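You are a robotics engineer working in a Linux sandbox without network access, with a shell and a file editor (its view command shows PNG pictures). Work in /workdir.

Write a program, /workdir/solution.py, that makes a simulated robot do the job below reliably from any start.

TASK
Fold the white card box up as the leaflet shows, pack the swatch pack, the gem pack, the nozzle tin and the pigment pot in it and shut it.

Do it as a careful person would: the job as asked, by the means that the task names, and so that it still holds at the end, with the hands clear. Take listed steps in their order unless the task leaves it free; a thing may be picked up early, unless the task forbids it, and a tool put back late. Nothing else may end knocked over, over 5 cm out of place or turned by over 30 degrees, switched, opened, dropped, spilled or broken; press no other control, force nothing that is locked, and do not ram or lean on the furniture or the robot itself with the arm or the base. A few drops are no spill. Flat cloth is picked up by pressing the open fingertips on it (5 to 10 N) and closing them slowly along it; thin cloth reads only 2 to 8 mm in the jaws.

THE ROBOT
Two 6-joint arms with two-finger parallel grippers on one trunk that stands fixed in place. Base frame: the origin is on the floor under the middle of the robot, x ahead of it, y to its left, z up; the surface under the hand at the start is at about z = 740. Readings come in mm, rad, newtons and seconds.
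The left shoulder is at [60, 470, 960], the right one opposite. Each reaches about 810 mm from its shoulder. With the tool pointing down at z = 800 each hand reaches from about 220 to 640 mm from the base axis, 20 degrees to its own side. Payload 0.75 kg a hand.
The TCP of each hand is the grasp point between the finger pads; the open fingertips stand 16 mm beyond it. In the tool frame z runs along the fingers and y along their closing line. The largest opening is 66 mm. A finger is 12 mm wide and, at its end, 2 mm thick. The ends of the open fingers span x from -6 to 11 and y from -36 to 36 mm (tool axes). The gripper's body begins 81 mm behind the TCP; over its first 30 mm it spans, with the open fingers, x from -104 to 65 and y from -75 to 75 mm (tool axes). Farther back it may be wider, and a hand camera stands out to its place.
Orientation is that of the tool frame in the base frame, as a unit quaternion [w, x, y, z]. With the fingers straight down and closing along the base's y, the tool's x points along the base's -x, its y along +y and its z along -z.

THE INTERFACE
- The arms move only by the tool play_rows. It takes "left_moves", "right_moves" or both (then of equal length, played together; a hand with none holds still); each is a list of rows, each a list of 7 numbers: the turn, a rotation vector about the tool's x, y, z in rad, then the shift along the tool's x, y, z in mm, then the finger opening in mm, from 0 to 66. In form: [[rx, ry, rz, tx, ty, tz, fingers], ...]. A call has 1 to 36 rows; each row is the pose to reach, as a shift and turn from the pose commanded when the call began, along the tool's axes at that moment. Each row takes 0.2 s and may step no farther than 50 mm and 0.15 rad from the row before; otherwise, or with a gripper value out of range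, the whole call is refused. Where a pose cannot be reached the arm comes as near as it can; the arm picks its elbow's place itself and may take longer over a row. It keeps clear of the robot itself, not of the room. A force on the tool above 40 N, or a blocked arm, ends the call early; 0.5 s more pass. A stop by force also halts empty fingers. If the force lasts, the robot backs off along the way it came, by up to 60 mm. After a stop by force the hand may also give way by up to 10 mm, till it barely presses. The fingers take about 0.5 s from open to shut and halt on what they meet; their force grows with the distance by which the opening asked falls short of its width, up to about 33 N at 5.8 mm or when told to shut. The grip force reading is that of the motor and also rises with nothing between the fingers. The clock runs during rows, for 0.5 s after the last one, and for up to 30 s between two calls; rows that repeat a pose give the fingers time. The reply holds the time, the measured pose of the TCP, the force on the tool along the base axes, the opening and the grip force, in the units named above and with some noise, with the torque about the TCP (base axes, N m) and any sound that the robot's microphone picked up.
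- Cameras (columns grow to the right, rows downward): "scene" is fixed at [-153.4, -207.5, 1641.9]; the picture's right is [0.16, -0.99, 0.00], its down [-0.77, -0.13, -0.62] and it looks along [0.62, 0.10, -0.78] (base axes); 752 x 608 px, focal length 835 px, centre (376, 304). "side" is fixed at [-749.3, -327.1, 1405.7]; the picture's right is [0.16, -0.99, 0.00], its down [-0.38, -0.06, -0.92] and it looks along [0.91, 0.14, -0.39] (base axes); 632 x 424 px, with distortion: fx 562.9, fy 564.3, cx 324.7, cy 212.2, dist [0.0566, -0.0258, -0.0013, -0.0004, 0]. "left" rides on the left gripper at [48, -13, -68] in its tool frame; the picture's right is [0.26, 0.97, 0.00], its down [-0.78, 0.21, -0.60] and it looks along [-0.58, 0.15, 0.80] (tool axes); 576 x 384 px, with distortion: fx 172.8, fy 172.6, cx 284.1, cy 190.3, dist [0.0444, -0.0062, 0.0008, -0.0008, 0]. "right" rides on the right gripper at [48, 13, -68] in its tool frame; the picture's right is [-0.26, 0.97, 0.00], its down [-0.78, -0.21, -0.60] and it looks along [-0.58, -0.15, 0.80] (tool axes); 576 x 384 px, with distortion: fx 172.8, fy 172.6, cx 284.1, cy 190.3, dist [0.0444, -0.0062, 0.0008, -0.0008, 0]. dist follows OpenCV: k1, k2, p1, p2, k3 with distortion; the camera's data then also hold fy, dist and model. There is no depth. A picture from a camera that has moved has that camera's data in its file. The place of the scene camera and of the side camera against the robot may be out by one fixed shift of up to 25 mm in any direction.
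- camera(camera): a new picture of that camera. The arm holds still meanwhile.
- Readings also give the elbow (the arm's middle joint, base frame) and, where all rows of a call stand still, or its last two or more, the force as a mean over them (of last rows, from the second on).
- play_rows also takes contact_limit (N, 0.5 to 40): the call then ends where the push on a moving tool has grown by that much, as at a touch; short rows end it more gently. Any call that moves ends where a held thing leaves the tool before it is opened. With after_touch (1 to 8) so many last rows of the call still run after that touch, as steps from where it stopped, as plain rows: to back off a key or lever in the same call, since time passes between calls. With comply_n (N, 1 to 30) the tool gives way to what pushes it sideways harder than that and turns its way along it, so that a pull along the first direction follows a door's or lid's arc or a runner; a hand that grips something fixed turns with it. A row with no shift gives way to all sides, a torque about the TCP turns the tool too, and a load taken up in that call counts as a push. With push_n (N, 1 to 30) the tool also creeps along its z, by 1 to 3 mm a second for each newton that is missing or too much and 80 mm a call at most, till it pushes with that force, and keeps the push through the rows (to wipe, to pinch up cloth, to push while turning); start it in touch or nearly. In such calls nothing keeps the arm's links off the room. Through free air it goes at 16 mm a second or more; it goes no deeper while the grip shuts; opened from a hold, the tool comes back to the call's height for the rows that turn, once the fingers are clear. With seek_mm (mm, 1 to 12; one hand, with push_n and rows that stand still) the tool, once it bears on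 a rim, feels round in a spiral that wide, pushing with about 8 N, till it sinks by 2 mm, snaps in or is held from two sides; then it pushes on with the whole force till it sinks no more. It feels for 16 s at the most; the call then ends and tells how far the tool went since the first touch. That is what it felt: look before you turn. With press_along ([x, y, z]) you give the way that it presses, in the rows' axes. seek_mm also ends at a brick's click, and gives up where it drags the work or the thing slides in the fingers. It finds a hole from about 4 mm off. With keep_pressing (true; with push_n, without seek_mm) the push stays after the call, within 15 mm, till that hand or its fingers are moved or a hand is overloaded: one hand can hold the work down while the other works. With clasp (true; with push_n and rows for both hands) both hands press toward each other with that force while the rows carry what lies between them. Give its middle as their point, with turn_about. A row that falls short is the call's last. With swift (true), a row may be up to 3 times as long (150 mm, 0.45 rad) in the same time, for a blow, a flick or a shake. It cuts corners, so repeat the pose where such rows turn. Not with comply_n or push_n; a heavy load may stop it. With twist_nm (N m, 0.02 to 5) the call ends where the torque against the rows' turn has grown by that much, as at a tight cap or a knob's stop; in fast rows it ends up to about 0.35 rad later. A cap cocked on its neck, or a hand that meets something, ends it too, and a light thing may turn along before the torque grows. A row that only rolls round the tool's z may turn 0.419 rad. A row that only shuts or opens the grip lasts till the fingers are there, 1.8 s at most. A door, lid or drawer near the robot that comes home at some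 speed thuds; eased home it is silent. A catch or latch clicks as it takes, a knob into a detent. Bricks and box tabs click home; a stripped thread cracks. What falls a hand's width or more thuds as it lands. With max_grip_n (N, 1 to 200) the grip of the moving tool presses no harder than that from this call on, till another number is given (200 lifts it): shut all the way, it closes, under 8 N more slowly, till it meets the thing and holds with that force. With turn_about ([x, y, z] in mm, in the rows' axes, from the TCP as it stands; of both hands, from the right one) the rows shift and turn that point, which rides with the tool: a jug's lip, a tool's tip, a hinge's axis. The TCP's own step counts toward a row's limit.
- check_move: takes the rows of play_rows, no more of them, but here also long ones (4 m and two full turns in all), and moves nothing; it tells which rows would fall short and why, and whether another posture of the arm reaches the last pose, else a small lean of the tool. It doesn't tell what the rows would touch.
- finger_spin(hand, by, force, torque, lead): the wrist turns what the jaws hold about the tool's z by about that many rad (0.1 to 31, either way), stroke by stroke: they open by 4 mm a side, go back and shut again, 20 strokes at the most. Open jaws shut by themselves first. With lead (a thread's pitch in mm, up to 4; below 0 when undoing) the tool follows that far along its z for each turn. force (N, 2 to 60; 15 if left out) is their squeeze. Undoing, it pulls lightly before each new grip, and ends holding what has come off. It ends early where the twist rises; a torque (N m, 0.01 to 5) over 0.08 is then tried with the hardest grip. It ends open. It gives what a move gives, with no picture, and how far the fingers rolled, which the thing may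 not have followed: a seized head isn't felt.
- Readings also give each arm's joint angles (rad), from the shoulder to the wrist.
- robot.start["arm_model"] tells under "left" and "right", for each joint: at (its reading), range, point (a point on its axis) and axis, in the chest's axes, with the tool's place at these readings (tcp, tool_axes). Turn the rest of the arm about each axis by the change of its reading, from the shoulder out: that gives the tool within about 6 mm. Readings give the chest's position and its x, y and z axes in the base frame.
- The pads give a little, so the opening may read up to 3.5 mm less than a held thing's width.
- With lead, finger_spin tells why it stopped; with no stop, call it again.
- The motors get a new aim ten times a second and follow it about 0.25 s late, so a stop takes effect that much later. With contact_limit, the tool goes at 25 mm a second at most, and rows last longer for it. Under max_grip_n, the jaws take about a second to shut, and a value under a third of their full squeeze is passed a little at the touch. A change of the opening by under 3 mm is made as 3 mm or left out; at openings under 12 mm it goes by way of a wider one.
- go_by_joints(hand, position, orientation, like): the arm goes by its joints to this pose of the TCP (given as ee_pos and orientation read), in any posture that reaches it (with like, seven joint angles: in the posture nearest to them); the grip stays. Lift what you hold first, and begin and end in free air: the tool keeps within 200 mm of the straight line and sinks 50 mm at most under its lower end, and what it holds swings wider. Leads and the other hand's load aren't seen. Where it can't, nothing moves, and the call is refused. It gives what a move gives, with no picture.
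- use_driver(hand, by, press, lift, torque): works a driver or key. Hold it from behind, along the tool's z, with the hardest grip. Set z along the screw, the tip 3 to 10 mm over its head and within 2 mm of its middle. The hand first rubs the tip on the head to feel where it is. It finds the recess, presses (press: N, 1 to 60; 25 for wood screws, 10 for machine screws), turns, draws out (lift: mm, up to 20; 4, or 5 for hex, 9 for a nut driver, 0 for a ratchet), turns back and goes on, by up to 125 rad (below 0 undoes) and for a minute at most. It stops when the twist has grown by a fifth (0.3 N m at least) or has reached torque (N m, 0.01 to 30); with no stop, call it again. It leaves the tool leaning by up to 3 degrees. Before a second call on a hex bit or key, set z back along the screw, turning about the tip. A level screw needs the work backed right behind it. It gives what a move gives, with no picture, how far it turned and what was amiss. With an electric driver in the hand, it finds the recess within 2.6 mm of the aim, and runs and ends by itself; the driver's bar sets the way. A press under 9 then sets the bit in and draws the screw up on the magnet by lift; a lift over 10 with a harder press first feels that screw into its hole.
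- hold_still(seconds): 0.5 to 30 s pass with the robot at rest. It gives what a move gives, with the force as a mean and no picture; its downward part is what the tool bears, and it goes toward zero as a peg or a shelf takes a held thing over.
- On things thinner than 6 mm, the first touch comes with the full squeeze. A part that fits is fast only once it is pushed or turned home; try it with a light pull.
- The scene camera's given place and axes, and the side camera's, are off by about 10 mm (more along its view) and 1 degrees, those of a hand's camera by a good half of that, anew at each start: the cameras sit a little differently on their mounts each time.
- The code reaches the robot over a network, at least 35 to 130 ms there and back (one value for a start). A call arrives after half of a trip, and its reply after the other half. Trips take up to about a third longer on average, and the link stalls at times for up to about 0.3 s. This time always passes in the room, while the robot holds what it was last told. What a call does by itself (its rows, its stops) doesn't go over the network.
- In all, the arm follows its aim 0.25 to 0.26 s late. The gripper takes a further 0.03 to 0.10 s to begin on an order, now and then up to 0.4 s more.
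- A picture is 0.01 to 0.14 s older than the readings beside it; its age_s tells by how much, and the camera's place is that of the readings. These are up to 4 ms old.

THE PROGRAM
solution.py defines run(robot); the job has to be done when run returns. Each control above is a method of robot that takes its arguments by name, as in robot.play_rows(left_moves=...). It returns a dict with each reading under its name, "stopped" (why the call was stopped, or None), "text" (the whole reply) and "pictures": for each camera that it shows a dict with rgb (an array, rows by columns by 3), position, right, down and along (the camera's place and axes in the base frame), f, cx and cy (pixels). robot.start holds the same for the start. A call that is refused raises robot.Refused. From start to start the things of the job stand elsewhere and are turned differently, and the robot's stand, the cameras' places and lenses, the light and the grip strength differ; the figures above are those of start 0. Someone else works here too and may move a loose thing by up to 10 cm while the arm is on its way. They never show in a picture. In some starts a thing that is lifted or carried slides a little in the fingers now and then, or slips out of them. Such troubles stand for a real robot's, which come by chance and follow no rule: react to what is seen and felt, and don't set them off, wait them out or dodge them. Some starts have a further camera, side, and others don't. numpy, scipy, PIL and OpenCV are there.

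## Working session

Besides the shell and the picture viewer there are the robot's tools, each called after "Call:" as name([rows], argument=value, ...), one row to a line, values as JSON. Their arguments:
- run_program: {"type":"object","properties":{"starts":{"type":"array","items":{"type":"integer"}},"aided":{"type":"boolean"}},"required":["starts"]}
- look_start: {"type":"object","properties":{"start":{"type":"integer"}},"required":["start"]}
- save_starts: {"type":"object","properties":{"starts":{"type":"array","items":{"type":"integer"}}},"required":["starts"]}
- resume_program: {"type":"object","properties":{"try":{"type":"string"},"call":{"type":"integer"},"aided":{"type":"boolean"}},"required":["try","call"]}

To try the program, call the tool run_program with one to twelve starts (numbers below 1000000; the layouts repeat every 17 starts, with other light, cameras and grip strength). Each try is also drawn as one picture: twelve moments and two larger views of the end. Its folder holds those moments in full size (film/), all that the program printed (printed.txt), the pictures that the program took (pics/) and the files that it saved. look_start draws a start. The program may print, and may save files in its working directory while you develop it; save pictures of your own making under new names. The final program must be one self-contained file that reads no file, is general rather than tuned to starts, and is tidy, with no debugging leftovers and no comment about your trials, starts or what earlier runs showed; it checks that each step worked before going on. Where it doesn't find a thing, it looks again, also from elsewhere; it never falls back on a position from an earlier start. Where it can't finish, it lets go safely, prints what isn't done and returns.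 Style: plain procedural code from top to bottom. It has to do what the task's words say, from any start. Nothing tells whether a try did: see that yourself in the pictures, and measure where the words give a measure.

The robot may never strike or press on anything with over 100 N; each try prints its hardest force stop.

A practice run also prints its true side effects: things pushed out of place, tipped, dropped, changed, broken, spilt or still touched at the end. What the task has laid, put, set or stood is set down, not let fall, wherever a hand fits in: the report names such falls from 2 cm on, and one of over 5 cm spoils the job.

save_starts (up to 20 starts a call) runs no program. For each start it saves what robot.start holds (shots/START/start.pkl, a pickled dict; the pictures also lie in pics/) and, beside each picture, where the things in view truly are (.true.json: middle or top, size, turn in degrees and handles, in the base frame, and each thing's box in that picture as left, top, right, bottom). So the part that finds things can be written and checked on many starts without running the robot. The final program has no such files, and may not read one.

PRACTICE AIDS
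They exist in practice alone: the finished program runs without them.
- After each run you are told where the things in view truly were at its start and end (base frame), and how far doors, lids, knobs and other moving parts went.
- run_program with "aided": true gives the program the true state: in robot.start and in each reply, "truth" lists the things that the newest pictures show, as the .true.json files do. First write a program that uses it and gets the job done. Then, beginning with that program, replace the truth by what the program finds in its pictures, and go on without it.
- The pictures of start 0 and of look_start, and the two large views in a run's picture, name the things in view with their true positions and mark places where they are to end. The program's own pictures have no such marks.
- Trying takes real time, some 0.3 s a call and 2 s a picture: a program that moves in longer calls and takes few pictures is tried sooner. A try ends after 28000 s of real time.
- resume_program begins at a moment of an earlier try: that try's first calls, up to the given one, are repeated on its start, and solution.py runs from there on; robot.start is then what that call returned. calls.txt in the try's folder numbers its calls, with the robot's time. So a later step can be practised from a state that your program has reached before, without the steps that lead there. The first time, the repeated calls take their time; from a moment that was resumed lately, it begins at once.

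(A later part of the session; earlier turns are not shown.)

```bash
cd /workdir && cat src/task.py
```

```text
# ---------------------------------------------------------------- coming down on things

def arrive(o, hover=8.0):
    """Come down from the first pose of an option to just over its second, and correct the sag there."""
    move(o.hand, shift(hover * UP) @ o.T[1], 12)
    settle(o.hand)


def press(o, force):
    """Set the fingertips down on the box."""
    travel(o.hand, o.T[0], o.width[0])
    check_box(o.hand)
    arrive(o)
    move(o.hand, shift(-UP) @ o.T[1], 2.5)
    lean(o.hand, -force * UP)


def lift_off(h, rise=70.0):
    S.arm[h].push = np.zeros(3)
    move(h, shift(6 * UP) @ aimed(h), 3)
    move(h, shift((rise - 6) * UP) @ aimed(h), 16)


def let_go():
    """Stop pushing, ease the jaws and lift whichever hand is low."""
    S.held = None
    for h, a in S.arm.items():
        a.push, a.bias, a.aim, a.adrift = np.zeros(3), np.zeros(6), a.q, True
        low = S.B[2, 3] + 110 - where(h)[2, 3]
        if low > 0:
            try:
                set_grip(h, min(S.reading[h + '_grip_width'] + 10, 66))
                lift_off(h, low + 10)
            except (Trouble, S.robot.Refused) as trouble:
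                print('While letting go:', trouble)


# ---------------------------------------------------------------- carrying the items

SLOTS = {'swatch pack': (-28, 32), 'gem pack': (-32, -32), 'nozzle tin': (29, -32), 'pigment pot': (35, 32)}
ITEM_GRIP = 9


def is_round(name):
    return np.ptp(ITEMS[name][:, 0]) < np.ptp(ITEMS[name][:, 1]) + 1


def plan_grasps(name):
    """Ways to take an item across its width: squarely by its middle or, failing that, by one end and askew."""
    half, width, dots = ITEMS[name][:, 0].max(), np.ptp(ITEMS[name][:, 1]), np.concatenate([raised_dots(), room_dots(name)])
    odd = [(5, 0, 0)] if is_round(name) else list(product((0.55 * half, -0.55 * half), (0, 15, -15, 28, -28), (0, 12, -12)))
    for ways in ([(0, 0, 0)], odd):
        options = []
        for (along, skew, slant), yaw, tilt in product(ways, range(0, 360, 20 if is_round(name) else 180), range(-50, 51, 5 if ways is odd else 10)):
            R = rz(np.radians(yaw + skew + 90)) @ stance(tilt, slant, 1)
            T = S.items[name] @ pose(R, rz(np.radians(yaw)) @ [along, 0, 12.5 + abs(slant) / 4] - R @ [TIP[0], 0, 8])
            span = (width + 12 * abs(np.sin(np.radians(skew)))) / np.cos(np.radians(skew)) + abs(slant) / 4
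            options += [option(h, [shift(85 * UP) @ T, T], min(span + gap, 66), abs(tilt) / 60 + 6 / gap + abs(skew) / 30 + abs(slant) / 12,
                               tilt=abs(tilt), span=span, square=ways is not odd) for h, gap in product(SIDE, (26, 12))]
        options = ranked(options, dots)
        if options:
            break
    return options


def plan_carry(name, goals):
    """How to take an item and set it down at one of the goals, each a pose and a cost; into the box it goes only in a square grip."""
    at, grasps, options = S.items[name], plan_grasps(name), []
    for g in [g for kind in product(SIDE, range(0, 51, 5)) for g in [g for g in grasps if (g.hand, g.tilt) == kind][:3]]:
        for goal, cost in goals:
            T, boxed = goal @ inv(at) @ g.T[1], goal[2, 3] > S.B[2, 3] + 1
            if g.square or not boxed:
                options.append(option(g.hand, [shift((72 if boxed else 40) * UP) @ T, T], min(g.span + 11, 66), g.score + cost, grasp=g, goal=goal))
    return best(options, np.concatenate([raised_dots(), room_dots(name)]), 'carry the ' + name, lambda o: approachable(o) and approachable(o.grasp))


def hover_over(name, plan):
    """Hold a hand over an item and look at it, till it is seen where it was expected; gives the plan for it as it lies."""
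    for _ in range(4):
        o, before = plan(), S.items[name]
        park(OTHER[o.hand])
        travel(o.hand, o.grasp.T[0], 66)
        found = find_item(name, [take(o.hand)])
        if not found:
            seek_item(name)
            found = [S.items[name]]
        off = place_of(before)[2] - place_of(found[0])[2]
        S.items[name] = found[0] @ pose(rz(off if is_round(name) else np.pi * np.round(off / np.pi)), [0, 0, 0])
        if np.linalg.norm((S.items[name] - before)[:3, 3]) < 15:
            o = plan()
            park(OTHER[o.hand])
            travel(o.hand, o.grasp.T[0], o.grasp.width[0])
            return o
    raise Trouble('the %s does not show from close by' % name)


def carry_item(name, goals):
    """Pick an item up and set it down at one of the goals."""
    o = hover_over(name, lambda: plan_carry(name, goals()))
    h, grasp, width = o.hand, o.grasp, np.ptp(ITEMS[name][:, 1])
    arrive(grasp, 24)
    move(h, grasp.T[1], 5)
    set_grip(h, 0, ITEM_GRIP)
    if not width - 8 < S.reading[h + '_grip_width'] < grasp.span + 4:
        raise Trouble('the %s is not in the jaws' % name)
    S.held, S.in_hand = name, inv(where(h)) @ S.items[name]
    S.in_hand[1, 3] = 0
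    over, down = shift(o.goal[:3, 3] - apply(o.T[1], S.in_hand[:3, 3])) @ o.T
    try:
        lift_off(h, over[2, 3] - down[2, 3])
        travel(h, over)
        if o.goal[2, 3] > S.B[2, 3] + 1:
            check_box(h)
        arrive(option(h, [over, down], 0), 26)
        if S.reading[h + '_grip_width'] < width - 8:
            raise Trouble('the %s has slipped' % name)
        move(h, shift(-2 * UP) @ down, 4)
    except Trouble:
        if S.reading[h + '_grip_width'] > width - 8:
            put_back(h, grasp)
        raise
    S.held, S.items[name] = None, o.goal
    set_grip(h, o.width[0])
    lift_off(h, over[2, 3] - down[2, 3])


def put_back(h, grasp):
    lift_off(h, max(grasp.T[0][2, 3] - aimed(h)[2, 3], 10))
    travel(h, grasp.T[0])
    move(h, grasp.T[1], 6)


def free_places(name, keep_off, nearer=0.0):
    """Poses on the bare table for an item, clear of the points given and of all other things."""
    spots = GRID[::3, ::3].reshape(-1, 3) * [1, 1, 0] + S.B[2, 3] * UP
    room = [cKDTree(P[:, :2]).query(spots[:, :2])[0] - spare for P, spare in ((keep_off, 25), (room_dots(name), 0), (S.leaflet, 30))]
    room = np.min(room + [on_table(spots) + 15, spots[:, 0] - PLATFORM_X - 30], 0) - ITEMS[name][:, 0].max() - 22
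    goals, trip = [], np.linalg.norm(spots - S.items[name][:3, 3], axis=1) / 500 + np.maximum(np.abs(spots[:, 1]) - 500, 0) / 150
    for h in SIDE:
        far = np.linalg.norm((spots - shoulder(h))[:, :2], axis=1)
        cost = np.maximum(far - 520 + nearer, 0) / 70 + np.maximum(far - 620, 0) / 25 + trip + np.exp(-room / 20)
        for k in [k for k in np.argsort(cost) if room[k] > 0 and 300 < far[k] < 720][:25]:
            home = np.arctan2(*(spots[k] - shoulder(h))[1::-1])
            goals += [(box_pose([*spots[k, :2], home + a, spots[k, 2]]), cost[k]) for a in np.radians(np.arange(0, 360, 45 if is_round(name) else 90))]
    return goals


def clear_way(places, margin, later=()):
    """Set aside the items that lie where the box is to stand or to pass, if may be also clear of where it is to go later."""
    soon, ever = [np.concatenate([apply(box_pose(x) @ inv(S.B), box_dots()) for x in row]) for row in (places, [*places, *later])]
    tree = cKDTree(soon[:, :2])
    for name in [n for n in ITEMS if n not in S.packed]:
        def goals():
            return free_places(name, ever) + [(T, cost + 2) for T, cost in free_places(name, soon) * bool(later)]
        persist(lambda: tree.query(apply(S.items[name], ITEMS[name])[:, :2])[0].min() > margin,
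                lambda: carry_item(name, goals), None, 'the %s lies in the way' % name)


def in_box(name):
    """Whether an item lies on the floor of the box, clear of where the wings and the flap come down."""
    P = apply(inv(S.B) @ S.items[name], ITEMS[name])
    return bool(-72 < P[:, 0].min() and P[:, 0].max() < 64 and np.abs(P[:, 1]).max() < 78)


def pack(name):
    """Put an item into its place in the box, by way of a handier place where one grip will not do."""
    def slot():
        u, v = SLOTS[name]
        behind = [apply(inv(S.B) @ S.items[n], ITEMS[n])[:, 0].max() for n in S.packed if SLOTS[n][1] == v]
        half = ITEMS[name][:, 0].max()
        u = min(max([u] + [end + half + 6 for end in behind]), 56.5 - half)
        return [(S.B @ pose(rz(np.radians(a)), [u, v, CARD]), 0.0) for a in range(0, 360, 20 if is_round(name) else 180)]
    try:
        plan_carry(name, slot())
    except Trouble:
        return carry_item(name, lambda: free_places(name, box_dots(), 100))
    carry_item(name, slot)
    found = find_item(name, look(), CARD) or find_item(name, look(twice=True), CARD)
    if found:
        S.items[name] = found[0]
    if in_box(name):
        S.packed.add(name)


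# ---------------------------------------------------------------- sliding the box

HANDY = np.array([402.0, 5.0, np.radians(92)])
BASE_SPOTS = [(u, v, CARD) for u in (-35, -10, 15, 35) for v in (-44, -22, 0, 22, 44)]


def toward(goal):
    step = np.r_[goal[:3], S.B[2, 3]] - place_of(S.B)
    step[2] = (step[2] + np.pi) % (2 * np.pi) - np.pi
    return step


def standing_room(places):
    """For poses of the box, how far it keeps from the leaflet and the walls, and how far its base lies within the table."""
    own, T = apply(inv(S.B), box_dots()[::2]), np.array([box_pose(x) for x in places])
    P = carry(T, own)
    walls = -(P @ S.walls[:, :3].T + S.walls[:, 3]).max((1, 2), initial=-99)
    return np.minimum(cKDTree(S.leaflet).query(P)[0].min(1), walls), on_table(carry(T, prism(SQUARE * [55, 80], 0))).min(1)


def standing_places():
    """Poses in which the box stands free between the arms, the handiest first."""
    places = np.array([[*HANDY + [x, y, np.radians(a)], S.B[2, 3]] for x, y, a in product(range(-70, 41, 10), range(-105, 61, 15), range(-36, 37, 6))])
    clear, borne = standing_room(places)
    cost = (((places[:, :3] - HANDY) / [20, 35, 0.25]) ** 2).sum(1) + 8 * np.exp(-clear / 25) + 3 * np.exp(-borne / 12)
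    return [places[k] for k in np.argsort(cost) if clear[k] > 20 and borne[k] > 0]


def plan_slide(goal):
    """The hands' paths for the next leg toward a pose, and the poses on the way: one hand shifts the box, two also turn it."""
    now, step = place_of(S.B), toward(goal)
    inside = [(73, 0, 56.5)] if S.packed else [(35, 0, CARD), (0, 0, CARD), (20, 40, CARD), (20, -40, CARD)] + [(105, 0, CARD)] * bool(S.ang['front wall'] < 3)
    on_lid = [(u, v, CARD) for u in (-215, -170) for v in (-30, 0, 30)] * bool(S.ang['back wall'] < 6)
    shares = [(1, 1), (0.5, 0.5)] * bool(abs(step[2]) > 0.04) + [(0.6, 0), (0.3, 0)] * bool(abs(step[2]) > 0.04 and np.hypot(*step[:2]) > 30)
    for along, round_ in shares + [(1, 0)] * bool(np.hypot(*step[:2]) > 6) + [(0, 0.5)] * bool(abs(step[2]) > 0.1):
        places = [now + step * [along, along, round_, 0] * f for f in np.linspace(0, 1, 6)]
        clear, borne = standing_room(places)
        if clear.min() < min(clear[0], 14) - 3 or borne.min() < min(borne[0], 0) - 25:
            continue
        moves = [box_pose(x) @ inv(S.B) for x in places]
        dots, found = [np.concatenate([apply(D, raised_dots()), S.leaflet]) for D in moves[:1] + moves], []
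        for spots in [inside] + [on_lid] * bool(round_):
            options = [option(o.hand, [o.T[0]] + [D @ o.T[1] for D in moves], 0, o.cost - abs(apply(inv(S.B), o.T[1, :3, 3])[0]) / 200 * round_)
                       for o in holds(spots, [0])]
            found.append(ranked(options, dots))
        if all(found) and not round_:
            return found[0][:1], places
        pairs = [(a.score + b.score + 1.5 * strain(arm_gaps(h, a.T[1:], a.width[1:], b.T[1:], b.width[1:]).diagonal().min(keepdims=True) - 15), a, b)
                 for h in SIDE for a in [o for o in found[0] if o.hand == h][:12] for b in [o for o in found[-1] if o.hand != h][:12]]
        score, *pair = min(pairs, key=lambda p: p[0], default=[99])
        if score < 50:
            return pair, places
    raise Trouble('no way fits to slide the box')


def slide_leg(goal):
    """Press the fingertips on the box and slide it toward a pose."""
    hands, places = plan_slide(goal)
    clear_way(places, 30, [places[-1] + (toward(goal) - toward(places[-1])) * f for f in np.linspace(0.2, 1, 5)])
    if len(hands) == 1:
        park(OTHER[hands[0].hand])
    else:
        park(hands[1].hand)
    for o in hands:
        press(o, 8)
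    start = {o.hand: where(o.hand)[:3, 3] - aimed(o.hand)[:3, 3] for o in hands}
    rows = int(max(np.linalg.norm(o.T[2, :3, 3] - o.T[1, :3, 3]) for o in hands) / 6) + 1
    play({o.hand: [joints_for(o.hand, shift(-UP) @ A @ dpose(dlog(inv(A) @ T) * (k + 1) / rows))
                   for A, T in zip(o.T[1:], o.T[2:]) for k in range(rows)] for o in hands})
    play({h: [joints_for(h, shift((miss - where(h)[:3, 3] + aimed(h)[:3, 3]) * [1, 1, 0]) @ aimed(h))] for h, miss in start.items()}, ramp=3)
    moved = box_pose(places[-1]) @ inv(S.B)
    S.items.update({name: moved @ S.items[name] for name in S.packed})
    S.B = moved @ S.B
    for o in hands:
        lift_off(o.hand)


def slide(goal, near=7.0):
    persist(lambda: np.hypot(*toward(goal)[:2]) < near and abs(toward(goal)[2]) < 0.05, lambda: slide_leg(goal), {}, 'the box does not slide into place', 8)


def feasible(plan, place):
    """Whether a step could be planned with the box at a pose, with some room to spare."""
    kept = S.B, S.items
    S.B, S.items, S.slack = box_pose(place), {}, 5.0
    try:
        return bool(plan())
    except Trouble:
        return False
    finally:
        (S.B, S.items), S.slack = kept, 0.0


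def fitted(plan):
    """Plan a step, first sliding the box to where the arms can do it if need be."""
    clear_way([place_of(S.B)], 25)
    try:
        return plan()
    except Trouble:
        places = standing_places()
    for _ in range(30):
        if places and feasible(plan, places[0]):
            slide(places[0])
            clear_way([place_of(S.B)], 45)
            break
        places = [x for x in places if np.linalg.norm((x - places[0])[:3] / [14, 20, 0.13]) > 1]
    return plan()


def attempt(action):
    """Whether an action ran to its end; if not, the hands let go."""
    try:
        action()
        S.trusted = False
        return True
    except (Trouble, S.robot.Refused) as trouble:
        print('Trying again:', trouble)
        let_go()
        return False


def persist(done, action, ranges, failure, tries=5, shapes=({},)):
    """Repeat an action, and unless it worked and `ranges` is None a look at the box, till it is done."""
    for _ in range(tries):
        if done():
            return
        if not attempt(action) or ranges is not None:
            look(ranges, shapes)
    if not done():
        raise Stuck(failure)
```

```bash
cd /workdir && cat src/look.py && cat src/job.py
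```

```text
# ---------------------------------------------------------------- looking

OVERVIEW = np.array([[0.8, -0.2, 1.75, 0, 1.85, 0.8], [0.8, -0.05, 1.6, 0, 1.5, 0.8], [0.65, 0.15, 1.35, 0, 1.25, 0.55]])


def overview(aside=0.0):
    """Pictures of the whole table from high above it."""
    pics = []
    for h in SIDE:
        park(OTHER[h])
        for q in OVERVIEW:
            travel(h, q + aside * np.array([1, 0, 0, -1, 0, 4]), 66)
            pics.append(take(h))
    return pics


def sight_in(count):
    """Calibrate both arms on the flat blank, with views from postures as unlike as may be."""
    options, fits = viewpoints(box_dots()[::3], (15, 30, 45)), []
    for h in SIDE:
        own = [o for o in options if o.hand == h][:250]
        park(OTHER[h])
        for k in range(count if own else 0):
            used = [v.q for v in S.views + fits if v.hand == h] + [PARK]
            o = max(own, key=lambda o: min(np.linalg.norm((o.q - q)[3:] * [1, 1.5, 0.7]) for q in used) - 0.8 * o.score)
            travel(h, o.q, (66, 30)[k % 2])
            S.pics.append(take(h))
            fits.append(see_flat(S.pics[-1], S.B))
        S.mounts[h] = fit_mount(h, [p for p in S.pics if p['cam'] == h])
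    taken = len(S.views) + len(fits)
    if (keep_views(fits) < 2.5).sum() < 0.7 * taken:
        raise Trouble('the views of the flat box do not agree')


def survey(aside):
    """Find the blank, the table, the leaflet and the items, and calibrate the arms."""
    S.pics = overview(aside)
    S.lens, S.mounts = {}, {}
    for h in SIDE:
        own = [p for p in S.pics if p['cam'] == h]
        S.mounts[h] = fit_mount(h, own)
        S.arm[h].mount = MOUNT[h] @ dpose(S.mounts[h][0])
        fingers = np.max([p['open'] for p in own], 0) * (np.arange(len(own[0]['open'])) < own[0]['cy'] + 25)[:, None]
        S.lens[h] = {**own[0], 'open': cv2.erode(fingers, np.ones((15, 15)), borderValue=0)}
    find_blank(S.pics)
    map_room(S.pics)
    sight_in(3)
    map_room(S.pics)
    note_items(S.pics, ITEMS)


def note_items(pics, names):
    """Take over the places of those of the items named that the pictures show beside the box."""
    box = cKDTree(box_dots()[:, :2])
    for name in names:
        S.items.update({name: T for T in [T for T in find_item(name, pics) if box.query(T[:2, 3])[0] > 14][:1]})


def seek_item(name):
    for aside in (0.0, 0.15, -0.15):
        found = find_item(name, overview(aside))
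        if found:
            S.items[name] = found[0]
            return
    raise Trouble('the %s is not to be seen' % name)


def sure(fit, ranges):
    return fit.share > 0.6 and max(fit.sd[:2]) < 1.5 and all(sum(fit.agree[n] for n in family([name])) >= 12 for name in ranges)


def look(ranges=None, shapes=({},), tilts=(12, 25, 40), twice=False):
    """See where the box stands and how its creases are bent: about as in one of the shapes, those in `ranges` anywhere between two angles."""
    def likeliest(poses):
        fits = [see_box(pics, B, {**S.ang, **shape}, ranges) for B in poses for shape in shapes]
        return max(fits, key=lambda fit: support(pics, fit.B, fit.angles, list(PANELS)))
    ranges, pics = ranges or {}, []
    options = viewpoints(np.concatenate([box_dots()[::5]] + [box_dots([n]) for n in ranges]), tilts, shapes)
    for count in (1, 2, 3):
        if options:
            o = min(options, key=lambda o: o.score + 0.12 * np.abs(o.q - S.arm[o.hand].aim).sum())
            park(OTHER[o.hand])
            travel(o.hand, o.q, 66)
            pics.append(take(o.hand))
            options = [p for p in options if np.linalg.norm(p.eye - o.eye) > 110]
            if count > bool(twice or ranges or shapes[1:]) or not options:
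                fit = likeliest([S.B])
                if sure(fit, ranges):
                    break
    if not pics or fit.share < 0.5:
        pics += overview()
        fit = likeliest([S.B] + search_box(pics, 6))
        if fit.share < 0.4:
            raise Trouble('the box is not to be seen')
    moved = fit.B @ inv(S.B)
    S.items.update({name: moved @ S.items[name] for name in S.packed})
    S.B, S.ang = fit.B, fit.angles
    note_items(pics, [name for name in ITEMS if name not in S.packed])
    return pics


def check_box(h):
    """Make sure from close by that the box still stands where it was seen."""
    if not S.trusted:
        pic = take(h)
        e = edges_seen(pic, camera_pose(pic), frames(S.B, S.ang), list(PANELS), 9)
        if e.found.sum() < 0.35 * len(e.found) - 10:
            S.trusted = True
            raise Trouble('the box is not where it was')

# ---------------------------------------------------------------- the job

def find_everything():
    for h in SIDE:
        anchor(h, PARK)
    for aside in (0.0, 0.12, -0.12):
        try:
            survey(aside)
            break
        except Trouble as trouble:
            print('Looking again:', trouble)
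    else:
        raise Trouble('the cameras do not show the flat box')
    for name in ITEMS:
        if name not in S.items:
            seek_item(name)


def centre_blank():
    """Slide the blank between the arms and finish the calibration there."""
    def calibrate_here():
        S.views = [v for v in S.views if v.place == 0]
        S.places = [S.places[0], place_of(S.B)]
        sight_in(4)
        S.pics = []
    places = standing_places()
    if not places:
        raise Trouble('there is no room to fold the box')
    slide(places[0], 12)
    persist(lambda: not S.pics, calibrate_here, None, 'the arms cannot be calibrated', 3)


def fold_sides():
    for name in SIDES:
        stand_up(name, 80, 155)


def fold_ears():
    for name in EARS:
        persist(lambda: S.ang[name] > 72, lambda: fold_ear(name), {name: (-30, 130), PANELS[name].parent: (50, 100)}, 'the %s does not stay in' % name)


def fold_front():
    shapes = [dict(zip(FRONT, a)) for a in ((0, 0, 12), (28, 3, 40), (48, 3, 22), (48, 4, 48), (52, 35, 62), (88, 55, 118))]
    persist(lambda: S.ang['front wall'] > 22, raise_front, {}, 'the front wall does not stay up', 5, shapes[:4])
    for _ in range(4):
        for name in SIDES:
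            persist(lambda: S.ang[name] > 77, lambda: lay_over(name, 93), {name: (50, 100)}, 'the %s does not stay up' % name)
        if attempt(lock_front):
            return look()
        look(None, shapes[1:])
    raise Stuck('the front wall does not lock')


def fold_lid():
    for name in WINGS:
        stand_up(name, 85, 162)
    stand_up('lid flap', 56, 105)
    persist(lambda: S.ang['back wall'] + S.ang['lid'] > 14, raise_lid, {'back wall': (0, 60)}, 'the lid does not stay up')


def pack_items():
    for name in ITEMS:
        persist(lambda: name in S.packed, lambda: pack(name), None, 'the %s is not in the box' % name, 6)


def shut_box():
    sprung = [{'back wall': a, 'lid': b, 'lid flap': S.ang['lid flap']} for a, b in ((25, 2), (45, 20), (55, 45), (72, 55), (86, 70))]
    for _ in range(6):
        tucked = S.ang['back wall'] + S.ang['lid'] > 164
        flush = attempt(press_lid if tucked else shut_lid) and tucked
        look(None, sprung + [SHUT], (25, 40))
        if flush and S.ang['back wall'] + S.ang['lid'] > 170:
            return
    raise Stuck('the lid does not stay shut')


STEPS = [('find the box and the items', find_everything), ('bring the box within reach', centre_blank), ('fold up the sides', fold_sides),
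         ('fold in the ears', fold_ears), ('fold and lock the front wall', fold_front), ('fold the wings, the flap and the lid', fold_lid),
         ('pack the four items', pack_items), ('shut the box', shut_box)]


def run(robot):
    begin(robot)
    for k, (_, step) in enumerate(STEPS):
        try:
            step()
        except (Stuck, Trouble, robot.Refused) as trouble:
            let_go()
            print('Stopped: %s. Not done: %s.' % (trouble, '; '.join(what for what, _ in STEPS[k:])))
            return
    for h in SIDE:
        park(h)
    print('The box is folded, packed and shut.')
```

```bash
cd /workdir && cat src/find.py && cat src/see.py
```

```text
# ---------------------------------------------------------------- finding things on the table

CELL = 8.0
GRID = np.stack(np.meshgrid(np.arange(-100, 1000, CELL), np.arange(-850, 750, CELL), [741.0], indexing='ij'), -1)[:, :, 0]
COMPASS = np.array([[np.cos(a), np.sin(a)] for a in np.radians(np.arange(0, 360, 15))])
SQUARE = np.array([[1, 1], [-1, 1], [-1, -1], [1, -1.0]])


def prism(outline, *heights):
    return np.array([[x, y, z] for z in heights for x, y in outline])


ITEMS = {'swatch pack': block_dots([-36, -19, 0], [36, 19, 20], 10), 'gem pack': block_dots([-30, -20, 0], [30, 20, 20], 10),
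         'nozzle tin': prism(COMPASS * 23.5, 0, 20), 'pigment pot': prism(COMPASS * 18.5, 0, 22)}
PATCHES = [('swatch pack', ITEMS['swatch pack'], lambda r, g, b: (g < 0.73 * r) & (b < 0.44 * r) & (r > 70)),
           ('swatch pack', ITEMS['swatch pack'], lambda r, g, b: (r - g > 0.49 * (r - b)) & (g < 0.92 * r) & (g > 0.93 * b) & (r > 70)),
           ('gem pack', ITEMS['gem pack'], lambda r, g, b: (g > 1.05 * r) & (g > 1.2 * b) & (g > 30)),
           ('gem pack', ITEMS['gem pack'], lambda r, g, b: (g > 1.07 * r) & (g > 1.07 * b) & (g > 30)),
           ('nozzle tin', prism(COMPASS * 23, 20), lambda r, g, b: (r - b < 0.08 * (r + g + b)) & (abs(2 * g - r - b) < 0.25 * g) & (g > 65)),
           ('nozzle tin', prism(SQUARE * [18.5, 5.5], 20), lambda r, g, b: (b > 1.2 * r) & (g > r) & (b > 1.08 * g) & (b > 50)),
           ('pigment pot', ITEMS['pigment pot'], lambda r, g, b: (b > 1.15 * g) & (r > 1.1 * g) & (b > 40))]


def from_above(pic, mask):
    return np.nan_to_num(pixels(mask.astype(np.float32), project(pic, camera_pose(pic), GRID)))


def wood_and_white(pics):
    """For each cell of the table's plane, in how many pictures it looks like wood and in how many like white card."""
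    wood = sum(from_above(p, (p['warm'] > 0.085) & (p['light'] > 60) & (p['open'] > 0)) for p in pics)
    return wood, sum(from_above(p, (np.abs(p['warm']) < 0.065) & (p['light'] > 105) & (p['open'] > 0)) for p in pics)


def cells(polygons, corner=GRID[0, 0], shape=GRID.shape[:2], grow=0):
    """A mask of the cells that lie in or near any of the polygons."""
    mask = np.zeros(shape, np.float32)
    for P in polygons:
        cv2.fillConvexPoly(mask, cv2.convexHull(np.round(16 * (P[:, 1::-1] - corner[1::-1]) / CELL).astype(np.int32)), 1.0, shift=4)
    return cv2.dilate(mask, np.ones((2 * grow + 1,) * 2))


def shadows(B, angles):
    return [apply(F, PANELS[n].rim) for n, F in frames(B, angles).items()]


def match(evidence, template, count):
    """The distinct poses at which a square template covers the most evidence."""
    n, found, poses = len(template), [], []
    for heading in range(0, 360, 3):
        turned = cv2.warpAffine(template, cv2.getRotationMatrix2D((n // 2, n // 2), heading, 1), (n, n))
        score = cv2.filter2D(evidence.astype(np.float32), -1, turned, borderType=cv2.BORDER_CONSTANT)
        peaks = np.argwhere((score == cv2.dilate(score, np.ones((15, 15)))) & (score > 0.5 * score.max()))
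        found += [(-score[i, j], *GRID[i, j, :2], np.radians(heading), S.B[2, 3]) for i, j in peaks[:20]]
    for x in sorted(found):
        if len(poses) < count and all(np.abs(box_pose(x[1:]) - B)[:2].max(0) @ [200, 0, 0, 1] > 80 for B in poses):
            poses.append(box_pose(x[1:]))
    return poses


def search_box(pics, count):
    """Rough poses that the box may have: white within its outline and wood around it."""
    inside, wider = [cells(shadows(np.eye(4), S.ang), np.full(2, -45 * CELL), (91, 91), grow) for grow in (0, 4)]
    wood, white = wood_and_white(pics)
    return match((white - wood) / np.maximum(white + wood, 1), inside / inside.sum() - 1.3 * (wider - inside) / (wider - inside).sum(), count)


def map_room(pics):
    """The table's edges, the walls that may stand along its far ones, and the leaflet, a board that leans back from its foot."""
    wood, white = wood_and_white(pics)
    box = cells(shadows(S.B, S.ang), grow=2) > 0
    bare = cv2.morphologyEx((wood > np.maximum(white, 0.9)).astype(np.uint8), cv2.MORPH_OPEN, np.ones((3, 3))) > 0
    _, parts = cv2.connectedComponents((bare | box).astype(np.uint8))
    top = (bare & (parts == parts[box][0])).astype(np.uint8)
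    rim = GRID[top > cv2.erode(top, np.ones((3, 3)))]
    sides = [np.array([rz(a + k * np.pi / 2)[:, 0] for k in range(4)]) for a in np.radians(np.arange(0, 90, 1))]
    normals = max(sides, key=lambda N: np.exp((rim @ N.T - np.percentile(rim @ N.T, 99, axis=0)).clip(None, 0) / 12).sum())
    S.table = np.c_[normals, -np.percentile(rim @ normals.T, 97, axis=0)]
    S.walls = np.array([e - [0, 0, 0, 30] for e in S.table if max(e @ np.r_[shoulder(h), 1] for h in SIDE) < -90]).reshape(-1, 4)
    template = np.zeros((71, 71), np.float32)
    template[30:43, 3:68] = -1
    template[35:43, 9:62] = 1
    poses = match((on_table(GRID) > 12) * (wood < 0.5) * (white > 0.9) * ~box, template, 12)
    L = max(poses, key=lambda L: unit(L[:3, 3] - S.B[:3, 3]) @ L[:3, 0] > 0.3)
    board = [(d, w, max(1.42 * d, 0)) for d in np.arange(-6, 190, 13) for w in np.arange(-220, 221, 22)]
    S.leaflet = apply(L, board + [(d, w, z) for d in range(60, 181, 30) for w in (-220, 220) for z in range(0, int(1.4 * d), 30)])


def on_table(P):
    """How far within the table's edges points lie."""
    return -(P @ S.table[:, :3].T + S.table[:, 3]).max(-1)


def fit_patch(pic, patch, shape):
    """The pose of a shape on the table that covers a patch of a picture, and its doubt in mm (None where it does not fit)."""
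    C, spots = camera_pose(pic), np.argwhere(patch)[:, ::-1] + 0.5
    extent = (spots @ COMPASS.T).max(0) + 0.3
    size = np.mean(extent + np.roll(extent, 12))
    start = GRID.reshape(-1, 3)[np.linalg.norm(project(pic, C, GRID + 15 * UP) - spots.mean(0), axis=-1).argmin()]

    def miss(x):
        return (project(pic, C, apply(box_pose([*x[:3], S.B[2, 3]]), shape)) @ COMPASS.T).max(0) + x[3] - extent
    fits = [solve(miss, x, x, [100, 100, 0.5, 3], 1.0, 6) for x in [np.r_[start[:2], a, 0] for a in (0, 0.8, 1.6, 2.4)]]
    x, _, r = min(fits, key=lambda fit: np.abs(fit[2]).mean())
    if np.abs(np.sort(r)[:18]).mean() < 0.4 + 0.016 * size and r.max() < 2 + 0.2 * size and abs(x[3]) < 1.3 + 0.035 * size and on_table(np.r_[x[:2], 0]) > -20:
        return (np.abs(r).mean() + 0.3 * abs(x[3]) + 0.5) * np.linalg.norm(start - C[:3, 3]) / pic['f'], box_pose([*x[:3], S.B[2, 3]])


def find_item(name, pics, floor=0.0):
    """The poses at which the pictures show an item that lies `floor` mm above the table, the surest first."""
    found = []
    for pic in pics:
        clear = np.maximum(pic['open'], pic['colour'].std(2) > 0.15 * pic['colour'].mean(2))
        for shape, colour in [p[1:] for p in PATCHES if p[0] == name]:
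            mask = cv2.morphologyEx(colour(*np.moveaxis(pic['colour'], 2, 0)).astype(np.uint8), cv2.MORPH_CLOSE, np.ones((3, 3)))
            count, parts, stats, _ = cv2.connectedComponentsWithStats(mask)
            whole = [k for k in range(1, count) if 25 < stats[k, 4] < 30000 and clear[parts == k].mean() > 0.8]
            found += [fit_patch(pic, parts == k, shape + floor * UP) for k in sorted(whole, key=lambda k: -stats[k, 4])[:6]]
    return [shift(floor * UP) @ B for _, B in sorted(filter(None, found), key=lambda f: f[0])]


def find_blank(pics):
    """Find the flat blank in the pictures and keep those that show it as views for the calibration."""
    tried = []
    for B in search_box(pics, 6):
        fits = [see_flat(pic, B) for pic in pics]
        tried.append((sum(max(f.agree - 0.55 * f.count, 0) for f in fits), B, fits))
        if sum(f.agree > max(0.75 * f.count, 250) for f in fits) > 1:
            break
    score, S.B, fits = max(tried, key=lambda t: t[0])
    if score < 40:
        raise Trouble('the flat box is not to be seen')
    S.places, S.views = [place_of(S.B)], []
    keep_views(fits)


def keep_views(fits):
    for f in fits:
        f.place = len(S.places) - 1
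        S.views += [f] * bool(f.agree > max(70, 0.55 * f.count))
    return calibrate()

# ---------------------------------------------------------------- seeing the box

HINGES = list(PANELS)[1:]
FLAT = dict.fromkeys(PANELS, 0.0)


def box_pose(x):
    return pose(rz(x[2]), [x[0], x[1], x[3]])


def place_of(B):
    return np.array([B[0, 3], B[1, 3], np.arctan2(B[1, 0], B[0, 0]), B[2, 3]])


def edges_seen(pic, C, F, names, reach):
    """Where the picture shows the edges of these panels: their panel, own point, pixel, normal, offset and whether each was found."""
    which = np.concatenate([np.full(len(PANELS[n].edge), list(PANELS).index(n)) for n in names])
    own = np.concatenate([PANELS[n].edge for n in names])
    X = np.concatenate([apply(F[n], PANELS[n].edge) for n in names])
    T = np.concatenate([PANELS[n].tangent @ F[n][:3, :3].T for n in names])
    eye, at = C[:3, 3], project(pic, C, X)
    k = np.flatnonzero(((X - eye) @ C[:3, 2] > 15) & (pixels(pic['open'], at) > 0.9) & (np.linalg.norm(np.cross(T, unit(X - eye)), axis=1) > 0.4))
    aside = unit(np.cross(T[k], X[k] - eye)) * np.linalg.norm(X[k] - eye, axis=1, keepdims=True) / pic['f']
    white = shows_white(eye, np.concatenate([X[k] + f * aside for f in (-1, -0.2, 0.2, 1, -6, 6)]), F).reshape(6, -1)
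    step = (white[0] == white[1]) & (white[1] != white[2]) & (white[2] == white[3])
    k, aside, bare = k[step], (aside * np.where(white[0], 1, -1)[:, None])[step], ~np.where(white[0], white[5], white[4])[step]
    n = unit(project(pic, C, X[k] + 0.5 * T[k]) - at[k])[:, ::-1] * [-1, 1]
    n *= np.sign(((project(pic, C, X[k] + aside) - at[k]) * n).sum(1, keepdims=True))
    v, warm, free = [profiles(pic[plane], at[k], n, reach) for plane in ('white', 'warm', 'open')]
    drop = v[:, 6:-10] - v[:, 10:-6]
    within, past, beyond = warm[:, 4:-12], warm[:, 11:-5], warm[:, 16:]
    warmer = (within < 0.09) & (past > within + 0.015) & (np.fmax(past, beyond) > within + 0.055 * bare[:, None])
    off, size = best_step(drop, (drop > 0.2 * v[:, 6:-10] + 3) & warmer & (free[:, 8:-8] > 0.9), reach)
    return SimpleNamespace(which=which[k], own=own[k], at=at[k] + off[:, None] * n, n=n, off=off, found=size > 0)


def misses(pic, C, F, e):
    T = np.array(list(F.values()))[e.which[e.found]]
    X = (T[:, :3, :3] @ e.own[e.found, :, None])[..., 0] + T[:, :3, 3]
    return ((project(pic, C, X) - e.at[e.found]) * e.n[e.found]).sum(1)


def support(pics, B, angles, names, reach=3):
    """How much the pictures speak for these panels: their edges are found, and no wood or colour shows within them."""
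    F, score = frames(B, angles), 0
    face = np.concatenate([apply(F[n], PANELS[n].face) for n in names])
    for pic in pics:
        e, at = edges_seen(pic, camera_pose(pic), F, names, reach), project(pic, camera_pose(pic), face)
        score += (e.found * np.exp(-2 * (e.off / reach) ** 2) - 0.3).sum() - 2 * (pixels(pic['warm'] * pic['open'], at) > 0.1).sum()
    return score


def fit_box(pics, B, angles, names, reaches):
    """The base's pose and the creases' angles from the edges of the panels named, with the share of them that agrees."""
    free = [n for n in HINGES if angles[n] != 0 and n not in S.fast]
    x = x0 = np.r_[place_of(B)[:3], [angles[n] for n in free]]
    views = [(pic, camera_pose(pic)) for pic in pics]

    def shape(y):
        return box_pose(np.r_[y[:3], B[2, 3]]), {**angles, **dict(zip(free, y[3:]))}

    def miss(y):
        F = frames(*shape(y))
        return np.concatenate([misses(pic, C, F, e) for (pic, C), e in zip(views, seen)])
    for reach in reaches:
        seen = [edges_seen(pic, C, frames(*shape(x)), names, reach) for pic, C in views]
        x, H, r = solve(miss, x, x0, [8, 8, 0.06] + [4.0] * len(free), max(reach / 5, 0.6), 2)
    agree = np.bincount(np.concatenate([e.which[e.found] for e in seen])[np.abs(r) < 1.3], minlength=len(PANELS))
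    count = np.bincount(np.concatenate([e.which for e in seen]), minlength=len(PANELS))
    return SimpleNamespace(B=shape(x)[0], angles=shape(x)[1], agree=dict(zip(PANELS, agree)), count=dict(zip(PANELS, count)),
                           share=agree.sum() / (count.sum() + 10), sd=np.sqrt(np.diag(np.linalg.inv(H))))


def see_box(pics, B, angles, ranges):
    """Fit the box, where each crease in `ranges` may stand anywhere between two angles."""
    fit = fit_box(pics, B, angles, [n for n in PANELS if n not in family(ranges)], (14, 9, 5, 3))
    angles = fit.angles
    for name in [n for n in HINGES if n in ranges or (angles[n] != 0 and n not in S.fast)]:
        tries = np.arange(*ranges.get(name, (angles[name] - 15, angles[name] + 16)), 3.0) + 1e-3
        names = [n for n in family([name]) if n == name or n not in family(set(ranges) - {name})]
        scores = [support(pics, fit.B, {**angles, name: a}, names) - abs(a - angles[name]) / (12 if name in ranges else 3) for a in tries]
        angles[name] = tries[np.argmax(scores)]
    return fit_box(pics, fit.B, angles, list(PANELS), (4, 3, 2))


def fit_flat(pic, C0):
    """The camera's pose in the frame of the flat blank, its information and the count of edge points that agree."""
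    F, x = frames(np.eye(4), FLAT), np.zeros(6)
    for reach in (24, 18, 12, 8, 5, 3, 2):
        e = edges_seen(pic, C0 @ dpose(x), F, list(PANELS), reach)
        x, H, r = solve(lambda y: misses(pic, C0 @ dpose(y), F, e), x, np.zeros(6), [0.08] * 3 + [25] * 3, max(reach / 6, 0.4))
    return SimpleNamespace(hand=pic['cam'], q=pic['q'].get(pic['cam']), C=C0 @ dpose(x), H=H, agree=(np.abs(r) < 0.8).sum(), count=len(e.at))


def see_flat(pic, B):
    """fit_flat from several first guesses."""
    fits = []
    for w in ([0, 0], [0.07, 0], [-0.07, 0], [0, 0.07], [0, -0.07]):
        fits.append(fit_flat(pic, inv(B) @ camera_pose(pic) @ dpose(w + [0, 0, 0, 0])))
        if fits[-1].agree > max(0.8 * fits[-1].count, 100):
            break
    return max(fits, key=lambda f: f.agree)


def calibrate():
    """Joint offsets, camera mounts and the blank's poses that explain all views of the flat blank."""
    count = len(S.places)
    x0 = np.concatenate([np.r_[np.zeros(6), S.mounts[h][0]] for h in SIDE] + [[740.0]] + [p[:3] for p in S.places])
    x = np.concatenate([np.r_[S.arm[h].off, dlog(inv(MOUNT[h]) @ S.arm[h].mount)] for h in SIDE] + [[S.places[0][3]]] + [p[:3] for p in S.places])
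    W = np.diag(np.concatenate([[0.015, 0.006, 0.006, 0.05, 0.05, 0.06] + [1.0] * 6] * 2 + [[1.0]] + [[200.0, 200.0, 1.0]] * count) ** -2.0)
    for k, h in enumerate(SIDE):
        W[12 * k + 6:12 * k + 12, 12 * k + 6:12 * k + 12] = np.linalg.inv(np.linalg.inv(S.mounts[h][1]) + np.diag([0.002] * 3 + [0.3] * 3) ** 2)
    whiten = [np.linalg.inv(np.linalg.cholesky(0.3 * np.linalg.inv(v.H) + np.diag([0.002] * 3 + [0.5] * 3) ** 2)) for v in S.views]

    def miss(y):
        out = []
        for v, L in zip(S.views, whiten):
            k, j = 12 * list(SIDE).index(v.hand), 25 + 3 * v.place
            C = inv(box_pose(np.r_[y[j:j + 3], y[24]])) @ fk(v.hand, v.q + y[k:k + 6]) @ MOUNT[v.hand] @ dpose(y[k + 6:k + 12])
            out.append(L @ dlog(inv(v.C) @ C))
        return np.concatenate(out) / 4
    for scale in (4.0, 1.0, 0.5):
        x, _, r = solve(miss, x, x0, W * (0.125 / scale) ** 2, scale, 2)
    for k, h in enumerate(SIDE):
        S.arm[h].off, S.arm[h].mount = x[12 * k:12 * k + 6], MOUNT[h] @ dpose(x[12 * k + 6:12 * k + 12])
    S.places = [np.r_[x[25 + 3 * j:28 + 3 * j], x[24]] for j in range(count)]
    S.B = box_pose(S.places[-1])
    return np.sqrt((4 * r.reshape(-1, 6)) ** 2).mean(1)
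```

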